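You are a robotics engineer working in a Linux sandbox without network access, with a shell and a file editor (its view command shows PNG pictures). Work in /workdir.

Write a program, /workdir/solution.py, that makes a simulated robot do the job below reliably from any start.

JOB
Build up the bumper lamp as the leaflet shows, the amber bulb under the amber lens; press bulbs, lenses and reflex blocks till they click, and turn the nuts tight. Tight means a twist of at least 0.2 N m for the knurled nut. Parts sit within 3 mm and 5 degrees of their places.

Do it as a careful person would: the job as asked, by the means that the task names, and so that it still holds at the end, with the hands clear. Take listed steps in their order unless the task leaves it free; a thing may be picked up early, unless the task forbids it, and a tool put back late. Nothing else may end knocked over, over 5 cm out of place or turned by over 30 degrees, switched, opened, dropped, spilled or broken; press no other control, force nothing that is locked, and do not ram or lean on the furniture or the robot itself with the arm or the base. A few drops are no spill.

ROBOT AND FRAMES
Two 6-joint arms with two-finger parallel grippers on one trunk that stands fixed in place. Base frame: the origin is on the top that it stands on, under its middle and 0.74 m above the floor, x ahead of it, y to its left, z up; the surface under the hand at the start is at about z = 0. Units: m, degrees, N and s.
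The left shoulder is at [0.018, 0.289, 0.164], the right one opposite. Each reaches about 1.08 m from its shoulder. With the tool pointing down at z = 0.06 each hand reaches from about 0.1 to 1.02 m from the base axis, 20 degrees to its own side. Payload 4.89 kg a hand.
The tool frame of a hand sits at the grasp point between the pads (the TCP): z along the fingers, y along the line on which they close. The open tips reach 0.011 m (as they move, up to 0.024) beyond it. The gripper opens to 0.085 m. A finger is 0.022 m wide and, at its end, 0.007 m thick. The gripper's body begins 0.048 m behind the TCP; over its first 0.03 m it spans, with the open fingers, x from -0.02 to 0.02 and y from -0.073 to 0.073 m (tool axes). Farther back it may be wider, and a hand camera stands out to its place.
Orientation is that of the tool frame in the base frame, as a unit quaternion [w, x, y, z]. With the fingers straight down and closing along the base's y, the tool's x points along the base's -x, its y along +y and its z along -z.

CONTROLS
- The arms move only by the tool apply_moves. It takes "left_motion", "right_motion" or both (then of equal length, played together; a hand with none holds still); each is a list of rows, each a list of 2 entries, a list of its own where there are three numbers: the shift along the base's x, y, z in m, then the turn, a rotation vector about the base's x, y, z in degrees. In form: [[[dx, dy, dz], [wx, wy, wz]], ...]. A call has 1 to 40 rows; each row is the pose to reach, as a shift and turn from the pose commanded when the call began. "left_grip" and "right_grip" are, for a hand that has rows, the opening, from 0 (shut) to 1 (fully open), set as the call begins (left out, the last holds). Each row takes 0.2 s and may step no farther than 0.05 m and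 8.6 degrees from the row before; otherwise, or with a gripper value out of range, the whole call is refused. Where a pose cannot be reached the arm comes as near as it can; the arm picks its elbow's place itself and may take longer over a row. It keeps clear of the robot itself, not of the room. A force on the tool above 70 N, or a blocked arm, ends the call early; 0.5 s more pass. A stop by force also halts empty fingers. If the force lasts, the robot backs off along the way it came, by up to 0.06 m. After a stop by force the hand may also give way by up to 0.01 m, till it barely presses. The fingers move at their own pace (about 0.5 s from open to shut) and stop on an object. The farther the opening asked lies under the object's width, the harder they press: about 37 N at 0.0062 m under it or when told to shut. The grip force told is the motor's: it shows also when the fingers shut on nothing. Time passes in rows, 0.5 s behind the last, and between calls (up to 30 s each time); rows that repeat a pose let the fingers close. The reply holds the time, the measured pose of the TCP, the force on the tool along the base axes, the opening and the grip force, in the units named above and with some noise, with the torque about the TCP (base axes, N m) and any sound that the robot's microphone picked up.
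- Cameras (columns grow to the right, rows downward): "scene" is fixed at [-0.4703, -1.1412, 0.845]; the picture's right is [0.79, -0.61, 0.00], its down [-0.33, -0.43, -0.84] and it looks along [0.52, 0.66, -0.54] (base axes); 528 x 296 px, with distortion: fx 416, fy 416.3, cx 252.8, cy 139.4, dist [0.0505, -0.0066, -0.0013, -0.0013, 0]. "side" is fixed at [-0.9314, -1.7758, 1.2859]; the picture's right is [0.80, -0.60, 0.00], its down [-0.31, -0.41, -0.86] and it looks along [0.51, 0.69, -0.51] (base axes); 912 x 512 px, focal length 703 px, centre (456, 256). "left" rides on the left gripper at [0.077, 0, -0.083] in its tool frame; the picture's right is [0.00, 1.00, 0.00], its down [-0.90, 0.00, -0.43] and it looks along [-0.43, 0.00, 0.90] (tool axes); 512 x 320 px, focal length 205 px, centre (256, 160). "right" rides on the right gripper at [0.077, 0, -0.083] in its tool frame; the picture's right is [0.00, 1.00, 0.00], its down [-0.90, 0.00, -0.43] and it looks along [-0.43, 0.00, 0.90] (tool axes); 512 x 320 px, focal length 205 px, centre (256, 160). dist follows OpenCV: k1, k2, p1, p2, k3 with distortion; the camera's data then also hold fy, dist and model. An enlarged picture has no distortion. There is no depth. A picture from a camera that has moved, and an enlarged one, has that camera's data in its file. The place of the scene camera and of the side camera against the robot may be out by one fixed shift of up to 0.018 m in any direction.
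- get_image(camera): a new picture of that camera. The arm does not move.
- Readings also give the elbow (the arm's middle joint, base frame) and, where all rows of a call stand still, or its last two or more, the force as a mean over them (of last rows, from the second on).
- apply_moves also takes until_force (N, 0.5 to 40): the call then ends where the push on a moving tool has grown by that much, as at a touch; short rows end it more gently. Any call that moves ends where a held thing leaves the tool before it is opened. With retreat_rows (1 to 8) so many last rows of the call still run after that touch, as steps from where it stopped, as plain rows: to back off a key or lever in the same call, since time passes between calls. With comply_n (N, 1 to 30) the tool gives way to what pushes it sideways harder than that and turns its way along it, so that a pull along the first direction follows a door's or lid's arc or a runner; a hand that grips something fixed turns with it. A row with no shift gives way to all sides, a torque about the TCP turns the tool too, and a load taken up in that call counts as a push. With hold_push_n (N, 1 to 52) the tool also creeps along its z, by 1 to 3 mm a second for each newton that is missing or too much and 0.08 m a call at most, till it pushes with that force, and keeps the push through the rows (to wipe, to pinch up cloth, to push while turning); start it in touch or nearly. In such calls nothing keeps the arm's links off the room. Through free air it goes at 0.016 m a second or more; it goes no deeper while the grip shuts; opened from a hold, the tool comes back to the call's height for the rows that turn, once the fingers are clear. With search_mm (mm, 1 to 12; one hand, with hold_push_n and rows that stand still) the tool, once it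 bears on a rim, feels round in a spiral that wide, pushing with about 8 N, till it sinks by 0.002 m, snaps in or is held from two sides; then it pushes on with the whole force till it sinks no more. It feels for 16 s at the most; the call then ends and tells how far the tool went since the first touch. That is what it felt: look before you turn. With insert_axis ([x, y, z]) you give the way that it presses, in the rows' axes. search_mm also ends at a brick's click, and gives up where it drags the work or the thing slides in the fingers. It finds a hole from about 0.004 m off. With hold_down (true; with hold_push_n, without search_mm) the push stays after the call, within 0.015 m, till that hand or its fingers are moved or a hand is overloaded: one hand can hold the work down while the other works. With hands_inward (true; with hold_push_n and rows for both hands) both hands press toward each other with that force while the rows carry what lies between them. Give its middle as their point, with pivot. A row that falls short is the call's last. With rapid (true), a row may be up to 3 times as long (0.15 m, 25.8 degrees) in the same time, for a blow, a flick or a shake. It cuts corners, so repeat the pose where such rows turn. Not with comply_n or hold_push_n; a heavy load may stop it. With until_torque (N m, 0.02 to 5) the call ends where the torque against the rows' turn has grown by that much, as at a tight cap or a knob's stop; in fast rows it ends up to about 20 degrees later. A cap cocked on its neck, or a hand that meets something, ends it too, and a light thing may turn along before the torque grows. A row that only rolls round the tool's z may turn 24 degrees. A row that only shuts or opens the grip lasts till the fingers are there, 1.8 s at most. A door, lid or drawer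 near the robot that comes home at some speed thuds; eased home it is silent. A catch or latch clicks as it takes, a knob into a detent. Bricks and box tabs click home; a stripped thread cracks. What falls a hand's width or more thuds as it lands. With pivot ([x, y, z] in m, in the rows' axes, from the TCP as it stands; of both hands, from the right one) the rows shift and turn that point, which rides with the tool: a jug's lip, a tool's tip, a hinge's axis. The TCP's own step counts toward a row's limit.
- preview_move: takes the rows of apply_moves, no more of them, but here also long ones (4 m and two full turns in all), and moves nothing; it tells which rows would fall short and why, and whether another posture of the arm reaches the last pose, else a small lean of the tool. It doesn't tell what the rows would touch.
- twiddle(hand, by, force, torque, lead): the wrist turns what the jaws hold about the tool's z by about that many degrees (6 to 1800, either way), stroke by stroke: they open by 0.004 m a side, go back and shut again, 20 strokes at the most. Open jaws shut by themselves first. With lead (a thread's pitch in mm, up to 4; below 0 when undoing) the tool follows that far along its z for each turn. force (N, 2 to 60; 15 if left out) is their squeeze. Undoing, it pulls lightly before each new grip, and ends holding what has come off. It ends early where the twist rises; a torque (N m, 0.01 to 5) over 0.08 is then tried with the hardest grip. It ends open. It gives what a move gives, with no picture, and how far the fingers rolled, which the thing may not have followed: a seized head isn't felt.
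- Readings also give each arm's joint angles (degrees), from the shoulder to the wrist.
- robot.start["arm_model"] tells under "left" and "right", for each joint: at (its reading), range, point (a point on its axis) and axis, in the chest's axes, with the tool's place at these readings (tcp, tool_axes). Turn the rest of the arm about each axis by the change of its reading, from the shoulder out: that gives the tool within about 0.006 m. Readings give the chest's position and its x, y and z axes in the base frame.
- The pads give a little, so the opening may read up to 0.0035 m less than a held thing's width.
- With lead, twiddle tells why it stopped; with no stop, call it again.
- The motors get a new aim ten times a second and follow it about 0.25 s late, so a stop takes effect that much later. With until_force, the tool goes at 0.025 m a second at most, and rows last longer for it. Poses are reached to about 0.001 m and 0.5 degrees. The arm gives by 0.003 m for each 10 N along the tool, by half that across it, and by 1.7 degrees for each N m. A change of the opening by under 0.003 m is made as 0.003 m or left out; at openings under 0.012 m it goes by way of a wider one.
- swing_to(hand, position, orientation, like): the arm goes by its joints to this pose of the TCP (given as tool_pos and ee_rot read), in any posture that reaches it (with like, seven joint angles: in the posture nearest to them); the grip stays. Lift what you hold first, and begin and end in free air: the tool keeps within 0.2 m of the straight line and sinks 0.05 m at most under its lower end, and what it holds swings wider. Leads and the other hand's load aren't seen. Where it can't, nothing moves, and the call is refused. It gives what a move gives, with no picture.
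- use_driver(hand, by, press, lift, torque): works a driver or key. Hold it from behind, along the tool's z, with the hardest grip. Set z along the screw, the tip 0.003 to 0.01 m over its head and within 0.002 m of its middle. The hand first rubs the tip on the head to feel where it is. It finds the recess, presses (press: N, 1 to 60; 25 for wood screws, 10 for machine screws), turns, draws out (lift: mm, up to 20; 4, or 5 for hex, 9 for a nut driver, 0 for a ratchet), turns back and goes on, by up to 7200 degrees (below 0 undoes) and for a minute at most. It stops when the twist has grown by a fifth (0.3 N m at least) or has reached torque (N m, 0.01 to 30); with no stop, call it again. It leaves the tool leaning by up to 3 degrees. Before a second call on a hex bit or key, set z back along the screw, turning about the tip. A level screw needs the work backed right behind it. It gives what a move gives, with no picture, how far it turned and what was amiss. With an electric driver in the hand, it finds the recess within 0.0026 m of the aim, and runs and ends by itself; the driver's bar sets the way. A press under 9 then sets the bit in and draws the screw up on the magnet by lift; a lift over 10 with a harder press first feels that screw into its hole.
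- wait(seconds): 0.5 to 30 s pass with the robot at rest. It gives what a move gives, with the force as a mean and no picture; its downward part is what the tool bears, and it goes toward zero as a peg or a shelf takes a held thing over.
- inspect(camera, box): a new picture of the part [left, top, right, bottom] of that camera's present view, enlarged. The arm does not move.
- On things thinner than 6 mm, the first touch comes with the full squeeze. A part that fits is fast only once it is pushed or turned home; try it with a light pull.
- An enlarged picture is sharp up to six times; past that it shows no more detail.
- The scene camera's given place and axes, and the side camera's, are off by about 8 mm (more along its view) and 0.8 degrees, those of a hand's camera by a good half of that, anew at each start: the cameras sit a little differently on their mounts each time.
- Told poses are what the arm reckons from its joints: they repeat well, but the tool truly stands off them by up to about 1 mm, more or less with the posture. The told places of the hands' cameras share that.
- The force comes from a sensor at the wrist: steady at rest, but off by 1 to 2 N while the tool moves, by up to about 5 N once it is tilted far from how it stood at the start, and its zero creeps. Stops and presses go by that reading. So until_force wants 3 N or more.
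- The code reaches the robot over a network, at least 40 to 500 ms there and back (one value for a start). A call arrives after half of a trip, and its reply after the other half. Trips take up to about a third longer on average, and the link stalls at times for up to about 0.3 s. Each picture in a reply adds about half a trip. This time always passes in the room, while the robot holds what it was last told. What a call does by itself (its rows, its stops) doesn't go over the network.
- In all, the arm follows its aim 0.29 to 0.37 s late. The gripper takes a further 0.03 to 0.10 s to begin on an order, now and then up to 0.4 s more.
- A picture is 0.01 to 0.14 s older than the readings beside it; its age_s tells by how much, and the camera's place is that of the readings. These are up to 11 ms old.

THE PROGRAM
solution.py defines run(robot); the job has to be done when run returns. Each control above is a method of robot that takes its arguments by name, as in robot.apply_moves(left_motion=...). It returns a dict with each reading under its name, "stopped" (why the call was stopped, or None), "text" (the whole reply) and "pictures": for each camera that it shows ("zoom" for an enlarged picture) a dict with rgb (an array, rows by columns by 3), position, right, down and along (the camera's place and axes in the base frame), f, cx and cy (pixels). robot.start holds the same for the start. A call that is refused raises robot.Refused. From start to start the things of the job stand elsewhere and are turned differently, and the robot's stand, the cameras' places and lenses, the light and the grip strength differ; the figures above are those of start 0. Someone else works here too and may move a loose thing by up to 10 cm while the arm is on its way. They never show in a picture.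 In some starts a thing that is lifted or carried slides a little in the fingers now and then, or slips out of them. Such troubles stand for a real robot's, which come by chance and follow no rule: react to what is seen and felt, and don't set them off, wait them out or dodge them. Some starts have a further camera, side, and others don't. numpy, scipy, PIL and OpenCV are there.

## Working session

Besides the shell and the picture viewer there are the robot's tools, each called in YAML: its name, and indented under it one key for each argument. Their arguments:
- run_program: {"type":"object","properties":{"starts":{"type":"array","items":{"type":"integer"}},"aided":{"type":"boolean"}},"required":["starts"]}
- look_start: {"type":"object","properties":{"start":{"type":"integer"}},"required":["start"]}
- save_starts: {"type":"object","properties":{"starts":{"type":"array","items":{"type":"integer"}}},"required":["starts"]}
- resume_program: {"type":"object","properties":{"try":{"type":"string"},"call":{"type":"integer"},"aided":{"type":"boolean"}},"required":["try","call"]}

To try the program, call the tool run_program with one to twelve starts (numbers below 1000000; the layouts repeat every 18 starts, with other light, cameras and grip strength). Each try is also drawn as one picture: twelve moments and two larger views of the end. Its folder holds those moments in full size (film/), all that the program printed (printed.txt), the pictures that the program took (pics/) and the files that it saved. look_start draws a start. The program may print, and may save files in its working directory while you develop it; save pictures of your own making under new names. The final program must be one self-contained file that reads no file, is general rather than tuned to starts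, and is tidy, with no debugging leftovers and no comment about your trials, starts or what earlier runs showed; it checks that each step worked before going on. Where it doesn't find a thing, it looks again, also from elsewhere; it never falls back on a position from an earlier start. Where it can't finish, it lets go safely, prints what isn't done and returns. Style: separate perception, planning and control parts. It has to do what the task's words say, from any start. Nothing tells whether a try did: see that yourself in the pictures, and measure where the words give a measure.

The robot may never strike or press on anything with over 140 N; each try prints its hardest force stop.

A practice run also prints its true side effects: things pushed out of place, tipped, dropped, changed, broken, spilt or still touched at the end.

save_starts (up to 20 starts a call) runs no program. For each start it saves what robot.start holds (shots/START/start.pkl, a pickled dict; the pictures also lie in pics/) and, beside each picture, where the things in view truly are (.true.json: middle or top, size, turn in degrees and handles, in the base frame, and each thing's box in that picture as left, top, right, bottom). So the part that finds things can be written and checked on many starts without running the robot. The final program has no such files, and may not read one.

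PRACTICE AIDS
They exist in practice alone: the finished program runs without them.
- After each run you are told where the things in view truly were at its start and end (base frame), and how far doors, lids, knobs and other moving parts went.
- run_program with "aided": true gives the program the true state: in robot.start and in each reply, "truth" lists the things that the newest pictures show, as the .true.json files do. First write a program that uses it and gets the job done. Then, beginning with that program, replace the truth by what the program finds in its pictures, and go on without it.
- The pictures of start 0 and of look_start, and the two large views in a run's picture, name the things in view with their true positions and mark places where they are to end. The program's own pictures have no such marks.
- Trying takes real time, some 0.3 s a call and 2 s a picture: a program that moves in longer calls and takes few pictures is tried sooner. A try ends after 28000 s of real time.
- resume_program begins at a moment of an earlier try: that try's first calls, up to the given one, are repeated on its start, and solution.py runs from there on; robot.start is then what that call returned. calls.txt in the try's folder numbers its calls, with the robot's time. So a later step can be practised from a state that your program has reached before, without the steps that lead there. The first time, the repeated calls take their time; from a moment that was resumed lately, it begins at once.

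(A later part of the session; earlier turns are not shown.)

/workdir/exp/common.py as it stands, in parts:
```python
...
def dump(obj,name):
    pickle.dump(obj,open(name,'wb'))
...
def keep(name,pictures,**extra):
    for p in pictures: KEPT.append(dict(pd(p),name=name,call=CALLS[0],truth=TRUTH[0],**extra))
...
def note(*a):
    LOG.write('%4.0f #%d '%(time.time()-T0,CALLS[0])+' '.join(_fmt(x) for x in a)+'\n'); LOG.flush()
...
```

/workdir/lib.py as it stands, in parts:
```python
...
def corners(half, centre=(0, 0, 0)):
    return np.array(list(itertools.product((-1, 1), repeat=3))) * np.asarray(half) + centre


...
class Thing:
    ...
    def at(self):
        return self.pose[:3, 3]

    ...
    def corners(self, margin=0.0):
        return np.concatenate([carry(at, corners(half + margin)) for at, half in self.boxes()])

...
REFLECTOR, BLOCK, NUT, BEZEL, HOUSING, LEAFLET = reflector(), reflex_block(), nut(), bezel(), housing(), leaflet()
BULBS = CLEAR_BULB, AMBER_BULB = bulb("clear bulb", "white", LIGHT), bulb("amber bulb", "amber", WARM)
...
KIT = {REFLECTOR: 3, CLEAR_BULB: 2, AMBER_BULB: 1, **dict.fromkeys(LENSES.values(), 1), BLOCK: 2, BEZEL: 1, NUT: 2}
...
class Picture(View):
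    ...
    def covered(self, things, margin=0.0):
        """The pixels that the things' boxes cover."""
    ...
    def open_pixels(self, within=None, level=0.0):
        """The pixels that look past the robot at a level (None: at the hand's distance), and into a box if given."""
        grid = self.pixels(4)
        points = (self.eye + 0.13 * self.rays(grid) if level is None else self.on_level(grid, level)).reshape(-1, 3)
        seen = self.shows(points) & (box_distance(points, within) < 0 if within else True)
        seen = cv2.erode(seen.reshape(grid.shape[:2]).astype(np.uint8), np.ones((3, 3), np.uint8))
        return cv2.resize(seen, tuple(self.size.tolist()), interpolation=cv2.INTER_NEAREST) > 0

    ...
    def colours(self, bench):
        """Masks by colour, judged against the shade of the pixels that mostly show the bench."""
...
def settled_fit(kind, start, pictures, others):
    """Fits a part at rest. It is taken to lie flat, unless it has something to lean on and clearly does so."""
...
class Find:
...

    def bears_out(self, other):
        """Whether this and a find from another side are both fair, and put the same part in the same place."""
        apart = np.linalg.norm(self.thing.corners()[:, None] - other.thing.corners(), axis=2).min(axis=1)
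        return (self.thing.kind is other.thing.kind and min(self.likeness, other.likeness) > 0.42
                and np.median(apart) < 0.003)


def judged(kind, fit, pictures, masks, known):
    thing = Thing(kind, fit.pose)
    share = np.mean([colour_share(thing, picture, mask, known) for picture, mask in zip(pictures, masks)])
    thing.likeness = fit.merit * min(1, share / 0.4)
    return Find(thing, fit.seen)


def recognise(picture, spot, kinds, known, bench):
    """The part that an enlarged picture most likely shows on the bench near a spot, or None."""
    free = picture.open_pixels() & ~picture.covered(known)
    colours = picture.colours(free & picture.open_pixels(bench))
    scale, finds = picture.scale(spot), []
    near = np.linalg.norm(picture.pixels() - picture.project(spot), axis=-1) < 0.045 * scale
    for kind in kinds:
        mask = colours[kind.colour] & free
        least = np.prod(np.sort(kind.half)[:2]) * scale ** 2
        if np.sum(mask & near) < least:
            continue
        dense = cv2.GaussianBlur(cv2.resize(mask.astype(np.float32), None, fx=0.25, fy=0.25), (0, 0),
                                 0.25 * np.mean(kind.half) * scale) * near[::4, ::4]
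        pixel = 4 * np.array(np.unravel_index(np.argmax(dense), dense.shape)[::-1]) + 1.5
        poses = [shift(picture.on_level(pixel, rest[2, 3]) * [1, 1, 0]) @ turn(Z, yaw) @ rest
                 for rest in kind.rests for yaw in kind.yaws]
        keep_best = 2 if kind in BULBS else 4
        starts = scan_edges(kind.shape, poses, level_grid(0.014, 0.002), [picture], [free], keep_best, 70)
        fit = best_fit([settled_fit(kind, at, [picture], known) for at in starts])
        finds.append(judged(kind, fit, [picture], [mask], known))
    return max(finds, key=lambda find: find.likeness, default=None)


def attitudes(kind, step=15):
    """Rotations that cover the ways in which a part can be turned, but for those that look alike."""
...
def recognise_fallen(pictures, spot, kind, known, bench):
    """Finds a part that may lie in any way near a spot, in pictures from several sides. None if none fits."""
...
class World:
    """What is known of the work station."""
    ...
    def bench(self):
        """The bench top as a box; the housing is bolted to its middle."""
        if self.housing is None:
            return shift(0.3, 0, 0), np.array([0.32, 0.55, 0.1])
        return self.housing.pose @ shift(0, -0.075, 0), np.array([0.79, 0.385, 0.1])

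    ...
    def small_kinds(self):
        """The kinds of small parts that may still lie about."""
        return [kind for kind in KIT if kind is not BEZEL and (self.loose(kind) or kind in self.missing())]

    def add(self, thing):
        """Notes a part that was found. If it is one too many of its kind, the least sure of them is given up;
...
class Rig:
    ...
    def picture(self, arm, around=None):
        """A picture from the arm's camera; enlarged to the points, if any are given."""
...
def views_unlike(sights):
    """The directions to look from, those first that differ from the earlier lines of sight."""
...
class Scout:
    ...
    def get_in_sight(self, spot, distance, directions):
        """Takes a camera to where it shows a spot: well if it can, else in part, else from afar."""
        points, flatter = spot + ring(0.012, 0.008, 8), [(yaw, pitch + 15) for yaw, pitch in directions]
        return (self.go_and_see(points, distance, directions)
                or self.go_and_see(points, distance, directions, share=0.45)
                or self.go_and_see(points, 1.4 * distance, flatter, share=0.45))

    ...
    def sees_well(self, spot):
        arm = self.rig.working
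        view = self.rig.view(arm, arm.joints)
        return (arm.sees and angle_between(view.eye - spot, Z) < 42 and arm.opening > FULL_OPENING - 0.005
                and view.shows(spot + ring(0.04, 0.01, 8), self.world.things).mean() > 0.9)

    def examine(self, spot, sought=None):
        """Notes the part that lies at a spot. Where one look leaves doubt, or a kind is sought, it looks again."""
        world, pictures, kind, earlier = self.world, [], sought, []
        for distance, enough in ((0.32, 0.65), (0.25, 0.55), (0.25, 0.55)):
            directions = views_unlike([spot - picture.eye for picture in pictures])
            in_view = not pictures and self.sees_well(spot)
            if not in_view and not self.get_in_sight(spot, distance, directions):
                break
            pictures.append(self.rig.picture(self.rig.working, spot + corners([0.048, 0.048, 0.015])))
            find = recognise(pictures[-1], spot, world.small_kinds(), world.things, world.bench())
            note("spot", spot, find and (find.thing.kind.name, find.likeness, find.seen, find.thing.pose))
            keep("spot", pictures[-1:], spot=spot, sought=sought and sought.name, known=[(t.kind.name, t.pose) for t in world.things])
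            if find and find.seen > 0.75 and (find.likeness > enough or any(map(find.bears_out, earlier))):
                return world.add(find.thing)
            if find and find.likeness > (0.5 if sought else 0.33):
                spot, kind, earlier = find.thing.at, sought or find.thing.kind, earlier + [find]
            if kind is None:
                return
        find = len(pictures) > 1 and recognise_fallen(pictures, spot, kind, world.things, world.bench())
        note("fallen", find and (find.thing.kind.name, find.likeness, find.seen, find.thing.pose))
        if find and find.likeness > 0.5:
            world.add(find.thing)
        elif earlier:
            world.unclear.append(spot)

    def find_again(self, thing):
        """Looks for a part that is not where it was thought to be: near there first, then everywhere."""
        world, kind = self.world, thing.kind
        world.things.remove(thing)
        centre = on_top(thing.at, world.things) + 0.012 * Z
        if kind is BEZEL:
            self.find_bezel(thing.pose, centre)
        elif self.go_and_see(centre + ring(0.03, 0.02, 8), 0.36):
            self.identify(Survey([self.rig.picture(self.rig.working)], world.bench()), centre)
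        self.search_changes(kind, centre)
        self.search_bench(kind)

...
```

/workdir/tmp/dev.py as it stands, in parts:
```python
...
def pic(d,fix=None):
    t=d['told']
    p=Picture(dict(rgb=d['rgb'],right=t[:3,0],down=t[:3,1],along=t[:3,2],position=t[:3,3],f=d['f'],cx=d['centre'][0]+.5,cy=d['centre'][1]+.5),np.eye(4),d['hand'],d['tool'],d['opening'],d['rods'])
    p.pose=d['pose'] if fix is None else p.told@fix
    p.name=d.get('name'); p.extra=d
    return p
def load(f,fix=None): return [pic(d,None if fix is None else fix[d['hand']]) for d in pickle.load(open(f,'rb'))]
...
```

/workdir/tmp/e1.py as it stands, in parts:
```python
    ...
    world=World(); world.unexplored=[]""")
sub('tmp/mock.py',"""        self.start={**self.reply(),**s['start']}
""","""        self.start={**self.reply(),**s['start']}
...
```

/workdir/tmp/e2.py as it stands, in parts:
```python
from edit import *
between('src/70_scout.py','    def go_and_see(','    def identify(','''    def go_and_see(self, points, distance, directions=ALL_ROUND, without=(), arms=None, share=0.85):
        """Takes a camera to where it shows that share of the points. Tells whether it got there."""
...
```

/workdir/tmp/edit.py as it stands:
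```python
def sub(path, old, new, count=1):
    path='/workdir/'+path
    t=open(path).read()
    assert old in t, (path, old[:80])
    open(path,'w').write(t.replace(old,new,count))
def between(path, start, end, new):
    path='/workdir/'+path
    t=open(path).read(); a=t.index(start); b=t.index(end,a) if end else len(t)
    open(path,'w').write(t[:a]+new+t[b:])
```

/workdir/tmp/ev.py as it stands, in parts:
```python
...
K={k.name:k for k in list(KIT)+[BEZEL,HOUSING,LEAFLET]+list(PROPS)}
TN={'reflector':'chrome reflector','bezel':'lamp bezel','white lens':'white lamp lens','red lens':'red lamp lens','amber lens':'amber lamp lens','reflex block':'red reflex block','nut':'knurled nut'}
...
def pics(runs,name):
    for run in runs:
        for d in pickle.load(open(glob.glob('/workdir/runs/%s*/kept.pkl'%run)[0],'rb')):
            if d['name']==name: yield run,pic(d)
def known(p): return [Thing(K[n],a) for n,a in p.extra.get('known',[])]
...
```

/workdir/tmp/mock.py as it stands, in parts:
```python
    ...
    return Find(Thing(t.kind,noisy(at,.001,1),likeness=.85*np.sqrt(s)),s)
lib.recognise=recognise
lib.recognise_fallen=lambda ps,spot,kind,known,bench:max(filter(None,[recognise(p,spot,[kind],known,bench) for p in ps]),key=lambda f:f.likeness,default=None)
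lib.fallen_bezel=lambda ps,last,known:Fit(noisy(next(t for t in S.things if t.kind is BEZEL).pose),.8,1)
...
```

```bash
cd /workdir; cp -r src src_033; grep -v -E " down False| shut |STATE|ADD" runs/033_start222/log.txt | grep -E "spot \[0\.[01][0-9]* 0\.[56]|leaflet|box|stand|rest|=====|TROUBLE|changes|fallen" | cut -c1-170 | head -40; for r in 400 403 405; do echo == $r; grep -B5 -A4 "TROUBLE.*not gripped" runs/033_start$r/log.txt | cut -c1-190; done
```

```text
  73 #32 leaflet (0.94 [596.7 45.7 -0.9 -0.2 -0.2 -91.0])
  78 #32 parts box (0.65 [648.8 -372.0 -0.9 -0.0 0.0 94.0])
  81 #32 bulb stand (0.7 [315.7 469.5 0.5 0.1 -0.1 89.8])
  85 #32 bezel rest (0.8 [367.3 146.3 -0.4 -0.1 0.2 90.6])
 139 #42 spot [0.1525 0.5249 0.01029] (reflector 0.6816 1 [151.8 524.8 10.3 0.1 -0.1 163.2])
 182 #51 spot [0.164 0.616 0.012] (reflector 0.5818 1 [154.6 625.1 10.4 -0.1 -0.0 18.6])
 182 #51 fallen False
 219 #64 ===== reflector -64
 278 #93 ===== reflector 0
 332 #126 ===== reflector 64
 353 #144 spot [0.152 0.632 0.012] (reflector 0.5336 1 [154.3 625.1 10.4 -0.0 0.0 18.8])
 353 #144 fallen False
 394 #170 spot [0.152 0.632 0.012] (reflector 0.5558 1 [154.3 624.9 10.4 -0.0 -0.1 18.4])
 394 #170 fallen False
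 470 #185 fallen (reflector 0.3072 0.668 [376.8 151.5 25.9 53.0 52.2 80.4])
 499 #200 changes ([0.14 0.496 0.012])
 556 #206 fallen None
 626 #212 fallen (reflector 0.3792 0.9611 [242.3 198.7 47.5 92.3 92.4 50.5])
 647 #222 changes ()
== 400
 258 #78 no way
 266 #78 leg reflector (left True 0.4475 0.006 [0.0 0.0 21.7 0.0 180.0 0.0] [250.5 86.5 33.7 0.2 0.1 90.3])
 273 #80 refit reflector 0.8111 1 [0.2 -1.0 -0.2 0.1 0.2 -0.1]
 275 #82 down False [0.4 0.4 0.0 -0.0 -0.0 0.2]
 276 #83 shut 0.0285 0.035
 277 #85 TROUBLE the reflector was not gripped as planned
 281 #88 spot [0.264 0.712 0.012] (reflector 0.8079 1 [263.0 709.0 10.4 -0.1 -0.2 113.5])
 281 #88 ADD reflector [263.0 709.0 10.4 -0.1 -0.2 113.5] [0.0001187 -0.003127 1] (chrome reflector [1.003 -0.01189 0.3732] -67 0)
 284 #88 leg reflector (left True 0.4323 0.006 [0.0 0.0 21.7 180.0 0.0 0.0] [250.5 86.5 33.7 -0.1 0.2 -89.7])
 288 #90 refit reflector 0.8175 1 [-0.4 0.7 -0.1 -0.2 0.1 -0.0]
== 403
 323 #114 ===== reflector 64
 326 #114 leg reflector (left False 21.04 0.006 [-21.8 0.0 -7.9 103.2 0.0 147.4] [80.0 140.0 25.8 1.0 90.0 -1.0])
 330 #117 refit reflector 0.4931 1 [-1.6 -2.1 0.1 0.6 -0.0 0.1]
 332 #119 down False [-0.1 -0.1 -0.1 0.1 -0.0 -0.0]
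 332 #120 shut 0.0281 0.035
 333 #122 TROUBLE the reflector was not gripped as planned
 340 #125 spot [0.14 0.24 0.012] (reflector 0.5442 1 [139.1 241.4 17.3 69.5 68.1 68.7])
 343 #127 spot [0.1391 0.2414 0.01726] (reflector 0.5425 1 [138.0 239.2 10.3 0.1 -0.0 88.8])
 348 #130 spot [0.138 0.2392 0.01034] (reflector 0.6382 1 [137.9 253.7 25.8 -68.7 70.1 68.3])
 348 #130 ADD reflector [137.9 253.7 25.8 -68.7 70.1 68.3] [-1 0.00021 -0.007358] (chrome reflector [-1.116 14.74 15.78] 89 0)
 351 #130 leg reflector (left False 21.04 0.006 [-21.8 0.0 -7.9 103.2 0.0 147.4] [80.0 140.0 25.8 0.9 90.0 -0.9])
 354 #132 refit reflector 0.4657 1 [-2.5 -1.8 0.0 0.4 0.0 0.0]
 355 #134 down False [0.2 -0.3 0.1 0.4 -0.2 0.3]
 356 #135 shut 0.0281 0.035
 357 #137 TROUBLE the reflector was not gripped as planned
 362 #140 spot [0.14 0.24 0.012] (reflector 0.543 1 [138.9 240.4 17.2 69.5 68.2 68.6])
 366 #142 spot [0.1389 0.2404 0.01722] (reflector 0.5575 1 [138.1 239.2 10.3 0.1 -0.0 88.8])
 366 #142 ADD reflector [138.1 239.2 10.3 0.1 -0.0 88.8] [0.001559 0.001207 1] (chrome reflector [-0.9237 0.234 0.3383] 89 0)
 366 #142 leg reflector (right True 1.026 0.006 [0.0 0.0 21.7 0.0 180.0 0.0] [249.7 14.3 33.6 -0.1 0.1 -90.2])
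== 405
1114 #490 ===== nut 150
1115 #490 leg nut (right False 13.85 0.006 [15.2 -2.7 20.8 -165.3 14.7 60.2] [380.0 -460.0 7.5 -0.0 -0.0 -90.0])
1126 #494 refit nut 0.9007 1 [0.1 -0.7 -0.3 -0.0 -0.0 0.2]
1128 #496 down False [0.6 -0.2 0.5 -0.0 0.2 0.2]
1129 #497 shut 0.0196 0.0255
1131 #499 TROUBLE the nut was not gripped as planned
1134 #502 spot [0.34 -0.54 0.012] (nut 0.3424 1 [337.7 -541.7 7.5 0.0 -0.0 1.4])
1136 #504 spot [0.3377 -0.5417 0.007481] (nut 0.2674 1 [337.8 -540.8 7.5 0.0 0.0 2.0])
1141 #507 spot [0.3377 -0.5417 0.007481] (nut 0.2033 1 [337.6 -548.5 7.5 0.0 0.0 -1.3])
1155 #507 fallen (nut 0.9511 1 [337.9 -543.1 13.1 94.6 -37.1 81.3])
```

```bash
cd /workdir && cat tmp/ev.py; du -sh runs; df -h /workdir | tail -1; ls -la runs/033*/kept.pkl | awk '{print $5/1e6,$9}'; grep -c " spot " runs/0[23]*/log.txt | tr '\n' ' ' | sed 's/runs\///g; s/\/log.txt//g'
```

```text
from dev import *
K={k.name:k for k in list(KIT)+[BEZEL,HOUSING,LEAFLET]+list(PROPS)}
TN={'reflector':'chrome reflector','bezel':'lamp bezel','white lens':'white lamp lens','red lens':'red lamp lens','amber lens':'amber lamp lens','reflex block':'red reflex block','nut':'knurled nut'}
def true_of(p,at):
    tr=p.extra['truth']
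    if not tr: return None
    ts=tr['things'] if isinstance(tr,dict) else tr
    ts=[t for t in ts if t['name']==TN.get(p.extra['kind'],p.extra['kind'])]
    if not ts: return None
    t=min(ts,key=lambda t:np.linalg.norm(np.array(t['centre'])-at))
    return t if np.linalg.norm(np.array(t['centre'])-at)<0.04 else None
def pics(runs,name):
    for run in runs:
        for d in pickle.load(open(glob.glob('/workdir/runs/%s*/kept.pkl'%run)[0],'rb')):
            if d['name']==name: yield run,pic(d)
def known(p): return [Thing(K[n],a) for n,a in p.extra.get('known',[])]
RUNS=['021_start1','022_start3','022_start4','022_start8']+['023_start%d'%k for k in (26,20,23,24,25,32)]
4.7G	runs
/dev/vda        252G  6.7G   75G   9% /
34.6933 runs/033_start222/kept.pkl
44.6448 runs/033_start400/kept.pkl
43.1576 runs/033_start401/kept.pkl
51.5955 runs/033_start402/kept.pkl
46.6306 runs/033_start403/kept.pkl
47.1314 runs/033_start404/kept.pkl
52.5753 runs/033_start405/kept.pkl
44.6471 runs/033_start406/kept.pkl
020_start0:15 020_start1:18 020_start2:17 020_start3:76 021_start1:53 022_start3:19 022_start4:23 022_start8:20 023_start20:14 023_start23:18 023_start24:50 023_start25:18 023_start26:18 023_start32:37 024_start20:0 025_start18:14 025_start27:14 025_start28:32 025_start29:28 025_start30:21 025_start49:27 026_start33:68 026_start34:19 026_start35:15 026_start42:20 026_start46:35 026_start47:14 027_start104:22 027_start116:17 027_start33:17 027_start46:14 027_start51:20 027_start64:15 028_start127:15 028_start129:7 028_start130:13 028_start133:17 028_start142:20 028_start51:16 029_start129:15 029_start200:13 029_start211:15 029_start222:343 029_start233:15 029_start51:15 033_start222:42 033_start400:15 033_start401:13 033_start402:19 033_start403:22 033_start404:16 033_start405:20 033_start406:13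 
```

```bash
cd /workdir/tmp && cat > t46.py <<'E'
from ev import *
import os
cv2.setNumThreads(1)
runs=sorted(os.path.basename(d) for d in glob.glob('/workdir/runs/0*') if os.path.basename(d)>='023' and os.path.exists(d+'/kept.pkl') and '222' not in d)
runs=runs[int(sys.argv[1])::2]
def truth_near(p,spot):
    tr=p.extra['truth']
    if not tr: return None
    ts=tr['things'] if isinstance(tr,dict) else tr
    t=min(ts,key=lambda t:np.linalg.norm(np.array(t['centre'])-spot))
    return t if np.linalg.norm(np.array(t['centre'])-spot)<0.05 else None
SMALL=[k for k in KIT if k is not BEZEL]
out=[]
for run in runs:
    ps=[p for _,p in pics([run],'spot') if 'known' in p.extra]
    seqs=[]
    for p in ps:
        s=p.extra['spot']
        cont=seqs and len(seqs[-1])<3 and 0<p.extra['call']-seqs[-1][-1].extra['call']<9 and np.linalg.norm(s-seqs[-1][-1].extra['spot'])<.06 and len(p.extra['known'])==len(seqs[-1][-1].extra['known']) and (abs(s[2]-.012)>1e-6 or np.allclose(s,seqs[-1][-1].extra['spot']))
        if cont: seqs[-1].append(p)
        else: seqs.append([p])
    for seq in seqs:
        if len(seq)<2: continue
        kn=known(seq[0]); w=World(); w.housing=kn[0]; w.things=kn
        kinds=[k for k in SMALL if sum(t.kind is k for t in kn)<KIT[k] or k is REFLECTOR and not any(t.kind in BULBS and t.at[2]>.04 for t in kn)]
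        finds=[recognise(p,p.extra['spot'],kinds or SMALL,kn,w.bench()) for p in seq]
        t=truth_near(seq[-1],seq[-1].extra['spot'])
        out.append(dict(run=run,seq=[p.extra for p in seq],finds=[f and (f.thing.kind.name,f.thing.pose,f.likeness,f.seen) for f in finds],true=t))
        print(run,seq[0].extra['call'],t and (t['name'],np.array(t['centre'])*1e3,t.get('tilt')),[f and (f.thing.kind.name[:6],round(f.likeness,2)) for f in finds],flush=True)
pickle.dump(out,open('seqs%s.pkl'%sys.argv[1],'wb'))
E
export OMP_NUM_THREADS=1; (python3 t46.py 0 > s0.log 2>&1 & python3 t46.py 1 > s1.log 2>&1; wait); wc -l s0.log s1.log; tail -3 s0.log
```

```text
   40 s0.log
   62 s1.log
  102 total
033_start402 64 ('red reflex block', array([107.,  11.,  13.]), 0) [('reflex', np.float64(0.74)), ('reflex', np.float64(0.79)), ('reflex', np.float64(0.97))]
033_start402 73 ('chrome reflector', array([152., 524.,  10.]), 0) [('reflec', np.float64(0.64)), ('reflec', np.float64(0.72))]
033_start404 56 ('red reflex block', array([ 186., -420.,   13.]), 0) [('reflex', np.float64(0.62)), ('reflex', np.float64(0.97))]
```

```bash
cd /workdir/tmp && cat > t47.py <<'E'
from ev import *
cv2.setNumThreads(1)
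def rejudged(kind,at,ps,kn,bench):
    masks=[p.colours(p.open_pixels(bench)&~p.covered(kn))[kind.colour] for p in ps]
    return judged(kind,settled_fit(kind,at,ps,kn),ps,masks,kn)
for d in pickle.load(open('seqs%s.pkl'%sys.argv[1],'rb')):
    ps=[pic(x) for x in d['seq']]; kn=known(ps[0]); w=World(); w.housing=kn[0]; t=d['true']
    def ok(k,at): return bool(t and t['name']==TN.get(k,k) and np.linalg.norm(at[:3,3]-t['centre'])<.0045)
    s='%s %d %s | '%(d['run'],ps[0].extra['call'],t and '%s t%s'%(t['name'][-9:],t.get('tilt')))
    s+=' '.join('-' if not f else '%.2f%s'%(f[2],'+' if ok(f[0],f[1]) else 'x') for f in d['finds'])
    for n in range(2,len(ps)+1):
        js=[rejudged(K[f[0]],f[1],ps[:n],kn,w.bench()) for f in d['finds'][:n] if f and f[2]>.25]
        s+=' || '+' '.join('%.2f%s'%(j.likeness,'+' if ok(j.thing.kind.name,j.thing.pose) else 'x') for j in js)
    print(s,flush=True)
E
export OMP_NUM_THREADS=1; (python3 t47.py 0 > s0.log 2>&1 & python3 t47.py 1 > s1.log 2>&1; wait); cat s0.log s1.log | sed 's/_start/_/' | sort
```

```text
023_20 63 reflector t0 | 0.72+ 0.66+ || 0.68+ 0.68+
023_23 66 reflector t0 | 0.72+ 0.73+ || 0.72+ 0.72+
023_23 70 mber bulb t90 | 0.97+ 0.85+ || 0.92+ 0.92+
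023_24 277 mber bulb t109 | 0.46x 0.48x 0.50x || 0.25x 0.28x || 0.18x 0.20x 0.22x
023_24 315 mber bulb t91 | - - - ||  || 
023_24 336 mber bulb t90 | - - - ||  || 
023_24 357 mber bulb t90 | - - - ||  || 
023_24 378 mber bulb t90 | - - - ||  || 
023_24 399 mber bulb t90 | - - - ||  || 
023_24 408 None | - - - ||  || 
023_24 415 mber bulb t90 | - - - ||  || 
023_24 436 mber bulb t90 | - - - ||  || 
023_24 457 mber bulb t90 | - - - ||  || 
023_24 63 lex block t0 | 0.78+ 0.91+ || 0.85+ 0.85+
023_24 69 reflector t0 | 0.60+ 0.82+ || 0.71+ 0.71+
023_24 74 mber bulb t96 | 0.88+ 0.72+ || 0.94+ 0.94+
023_25 61 reflector t0 | 0.45+ 0.66+ || 0.54+ 0.71+
023_25 75 mber bulb t90 | 0.90+ 0.86+ || 0.88+ 0.89+
023_26 62 reflector t0 | 0.67+ 0.62+ 0.68+ || 0.65+ 0.65+ || 0.66+ 0.67+ 0.67+
023_32 239 mber bulb t58 | - - - ||  || 
023_32 292 mber bulb t58 | - - - ||  || 
023_32 299 ulb stand t0 | - - - ||  || 
023_32 306 mber bulb t58 | - - - ||  || 
023_32 349 mber bulb t58 | - - - ||  || 
023_32 406 mber bulb t58 | - - - ||  || 
023_32 76 None | 0.30x 0.09x 0.15x || 0.22x || 0.25x
025_18 72 reflector t0 | 0.81+ 0.67+ || 0.74+ 0.74+
025_27 62 lamp lens t90 | 0.54x 0.74+ || 0.42x 0.85+
025_28 119 None | - - - ||  || 
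025_28 162 reflector t0 | 0.52+ 0.63+ 0.64+ || 0.58+ 0.58+ || 0.60+ 0.60+ 0.60+
025_28 168 None | 0.40x 0.01x 0.06x || 0.23x || 0.16x
025_28 198 reflector t0 | 0.52+ 0.66+ 0.63+ || 0.59+ 0.59+ || 0.60+ 0.60+ 0.61+
025_28 66 reflector t0 | 0.67+ 0.65+ 0.63+ || 0.64+ 0.64+ || 0.65+ 0.64+ 0.64+
025_29 68 reflector t0 | 0.72+ 0.50+ 0.59+ || 0.61+ 0.60+ || 0.60+ 0.60+ 0.60+
025_30 262 lamp lens t0 | 0.38x 0.76+ || 0.20x 0.69+
025_30 62 lamp lens t90 | 0.42x 0.84+ || 0.20x 0.80+
025_30 68 reflector t0 | 0.60+ 0.73+ || 0.66+ 0.67+
025_49 156 None | - - - ||  || 
025_49 53 reflector t0 | 0.62+ 0.68+ || 0.65+ 0.65+
025_49 64 reflector t0 | 0.53+ 0.49+ 0.49+ || 0.52+ 0.52+ || 0.52+ 0.52+ 0.52+
025_49 73 reflector t0 | 0.53+ 0.47+ 0.47+ || 0.50+ 0.50+ || 0.49+ 0.49+ 0.49+
026_33 541 urled nut t0 | - - - ||  || 
026_33 549 None | - - - ||  || 
026_33 555 None | - - - ||  || 
026_33 62 lamp lens t90 | 0.56x 0.82+ || 0.47x 0.66+
026_33 636 urled nut t0 | - - - ||  || 
026_33 642 ezel rest t0 | - - - ||  || 
026_33 649 None | - - - ||  || 
026_33 656 None | - - - ||  || 
026_33 679 ezel rest t0 | - - - ||  || 
026_33 752 urled nut t0 | - - - ||  || 
026_33 757 None | - - - ||  || 
026_33 763 None | - - - ||  || 
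026_33 770 urled nut t0 | - - - ||  || 
026_33 793 None | - - - ||  || 
026_34 58 lamp lens t90 | 0.47x 0.82+ || 0.41x 0.84+
026_34 79 None | 0.39x 0.29x 0.20x || 0.22x 0.31x || 0.17x 0.25x
026_35 64 lamp lens t90 | 0.44x 0.58x || 0.21x 0.36x
026_42 62 lex block t0 | 0.73+ 0.79+ 0.68+ || 0.77+ 0.77+ || 0.73+ 0.73+ 0.73+
026_42 71 reflector t0 | 0.63+ 0.76+ || 0.67+ 0.67+
026_42 74 reflector t0 | 0.63+ 0.72+ || 0.67+ 0.67+
026_46 225 mber bulb t90 | 0.80+ 0.97+ 0.98+ || 0.91+ 0.91+ || 0.93+ 0.93+ 0.93+
026_46 260 mber bulb t90 | 0.85+ 0.96+ 0.98+ || 0.91+ 0.91+ || 0.93+ 0.93+ 0.93+
026_46 281 reflector t0 | - - - ||  || 
026_46 65 urled nut t0 | 0.65+ 0.91+ || 0.77+ 0.77+
026_46 70 mber bulb t90 | 0.86+ 0.95+ 0.98+ || 0.90+ 0.90+ || 0.93+ 0.93+ 0.93+
026_46 79 reflector t0 | 0.57+ 0.67+ || 0.61+ 0.61+
026_47 67 reflector t0 | 0.45+ 0.69+ || 0.42+ 0.67+
027_104 110 reflector t90 | 0.61+ 0.47x 0.31x || 0.66+ 0.42x || 0.55+ 0.44x 0.36x
027_104 56 lamp lens t90 | 0.43x 0.69+ || 0.28x 0.75+
027_104 72 reflector t0 | 0.53+ 0.77+ || 0.70+ 0.70+
027_33 62 lamp lens t90 | 0.56x 0.89+ || 0.36x 0.81+
027_46 66 reflector t0 | 0.59x 0.66+ || 0.39x 0.59+
027_51 57 None | 0.41x 0.54x 0.38x || 0.24x 0.37x || 0.19x 0.28x 0.34x
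027_51 62 None | 0.52x 0.52x 0.41x || 0.30x 0.37x || 0.24x 0.36x 0.32x
027_51 72 lamp lens t90 | 0.59x 0.90+ || 0.46x 0.83+
027_64 65 reflector t0 | 0.48x 0.58+ || 0.36x 0.50+
028_129 61 lamp lens t90 | 0.52x 0.87+ || 0.39x 0.81+
028_133 62 lamp lens t90 | 0.56x 0.97+ || 0.42x 0.89+
028_133 66 reflector t0 | 0.51x 0.66+ || 0.37x 0.70+
028_133 70 reflector t0 | 0.64+ 0.80+ || 0.72+ 0.72+
028_142 58 lamp lens t90 | 0.59x 0.72x || 0.32x 0.45x
028_142 69 reflector t0 | 0.47+ 0.69+ || 0.74+ 0.74+
028_142 74 reflector t0 | 0.47+ 0.77+ || 0.71+ 0.71+
028_142 81 None | 0.36x 0.33x 0.15x || 0.28x 0.21x || 0.19x 0.17x
028_51 62 lamp lens t90 | 0.57x 0.88+ || 0.47x 0.83+
028_51 68 reflector t0 | 0.62+ 0.66+ || 0.67+ 0.67+
029_129 61 lamp lens t90 | 0.52x 0.92+ || 0.40x 0.84+
029_211 63 reflector t0 | 0.59+ 0.70+ || 0.64+ 0.64+
029_233 64 lamp lens t90 | 0.49x 0.57x || 0.19x 0.35x
029_51 62 lamp lens t90 | 0.62+ 0.81+ || 0.73+ 0.74+
029_51 68 reflector t0 | 0.64+ 0.65+ || 0.64+ 0.64+
033_400 62 lex block t0 | 0.64+ 0.89+ || 0.76+ 0.76+
033_402 64 lex block t0 | 0.74+ 0.79+ 0.97+ || 0.76+ 0.76+ || 0.74+ 0.74+ 0.74+
033_402 73 reflector t0 | 0.64+ 0.72+ || 0.63+ 0.63+
033_403 125 reflector t0 | 0.54x 0.54+ 0.64x || 0.39x 0.56+ || 0.35x 0.59+ 0.32x
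033_403 140 reflector t0 | 0.54x 0.56+ || 0.38x 0.58+
033_403 60 reflector t0 | 0.55x 0.54+ 0.62x || 0.37x 0.53+ || 0.32x 0.56+ 0.26x
033_403 70 lamp lens t90 | 0.53x 0.91+ || 0.44x 0.84+
033_404 56 lex block t0 | 0.62+ 0.97+ || 0.80+ 0.80+
033_405 450 urled nut t90 | 0.20x 0.31x 0.33+ || 0.21x || 0.23x 0.22x
033_405 502 urled nut t90 | 0.34x 0.27x 0.20x || 0.26x 0.26x || 0.21x 0.21x
```

```bash
cd /workdir && cat > tmp/e3.py <<'E'
from edit import *
between('src/30_find.py','''
    def bears_out(self, other):''','''

def judged(''','')
sub('src/30_find.py','''def recognise(picture, spot''','''def likeliest(finds):
    return max(filter(None, finds), key=lambda find: find.likeness, default=None)


def recognise(picture, spot''')
sub('src/30_find.py','''    return max(finds, key=lambda find: find.likeness, default=None)


def attitudes(''','''    return likeliest(finds)


def cross_checked(guesses, pictures, known, bench):
    """Of the finds from single pictures, the one that holds best in all the pictures together."""
    colours = [picture.colours(picture.open_pixels(bench) & ~picture.covered(known)) for picture in pictures]
    return likeliest(judged(thing.kind, settled_fit(thing.kind, thing.pose, pictures, known), pictures,
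                            [masks[thing.kind.colour] for masks in colours], known)
                     for thing in (guess.thing for guess in guesses))


def attitudes(''')
sub('src/30_find.py','''    return max(finds, key=lambda find: find.likeness, default=None)


def fallen_bezel''','''    return likeliest(finds)


def fallen_bezel''')
between('src/70_scout.py','    def examine(','    def find_again(','''    def examine(self, spot, sought=None):
        """Notes the part that lies at a spot. Where one look leaves doubt, or a kind is sought, it looks again."""
        world, pictures, guesses, best = self.world, [], [], None
        for distance, enough in ((0.32, 0.65), (0.25, 0.52), (0.25, 0.48)):
            directions = views_unlike([spot - picture.eye for picture in pictures])
            in_view = not pictures and self.sees_well(spot)
            if not in_view and not self.get_in_sight(spot, distance, directions):
                break
            pictures.append(self.rig.picture(self.rig.working, spot + corners([0.048, 0.048, 0.015])))
            find = recognise(pictures[-1], spot, world.small_kinds(), world.things, world.bench())
            note("spot", spot, find and (find.thing.kind.name, find.likeness, find.seen, find.thing.pose))
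            keep("spot", pictures[-1:], spot=spot, sought=sought and sought.name, known=[(t.kind.name, t.pose) for t in world.things])
            if find and find.likeness > 0.33:
                guesses.append(find)
            if not guesses and not sought:
                return
            best = find if len(pictures) == 1 else cross_checked(guesses, pictures, world.things, world.bench())
            if len(pictures) > 1:
                note("cross", best and (best.thing.kind.name, best.likeness, best.seen, best.thing.pose))
            if best and best.seen > 0.75 and best.likeness > enough:
                return world.add(best.thing)
            if best and (best.likeness > 0.5 or not sought):
                spot = best.thing.at
        if len(pictures) > 1:
            kind = sought or likeliest(guesses).thing.kind
            best = likeliest([best, recognise_fallen(pictures, spot, kind, world.things, world.bench())])
        note("fallen", best and (best.thing.kind.name, best.likeness, best.seen, best.thing.pose))
        if best and best.likeness > 0.5:
            world.add(best.thing)
        elif guesses:
            world.unclear.append(spot)

''')
sub('tmp/mock.py','lib.recognise=recognise\n','lib.recognise=recognise; lib.cross_checked=lambda g,*a:likeliest(g)\n')
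E
cd tmp && python3 e3.py && cd .. && python3 build.py exp/common.py && sed -n '/^class Find/,/^def recognise(/p' lib.py; grep -n "unclear" src/*.py | cut -c1-160
```

```text
class Find:
    """A part that was seen, and how much of its outline was in view."""
    thing: Thing
    seen: float

    @property
    def likeness(self):
        return self.thing.likeness


def judged(kind, fit, pictures, masks, known):
    thing = Thing(kind, fit.pose)
    share = np.mean([colour_share(thing, picture, mask, known) for picture, mask in zip(pictures, masks)])
    thing.likeness = fit.merit * min(1, share / 0.4)
    return Find(thing, fit.seen)


def likeliest(finds):
    return max(filter(None, finds), key=lambda find: find.likeness, default=None)


def recognise(picture, spot, kinds, known, bench):
src/50_world.py:9:        self.unclear = []  # places where something seems to lie that was not recognised
src/55_grasp.py:182:        boxes = self.world.boxes([thing]) + [(shift(spot), np.full(3, 0.035)) for spot in self.world.unclear]
src/70_scout.py:167:            world.unclear.append(spot)
src/80_work.py:131:            self.world.unclear.append(place[:3, 3])
```

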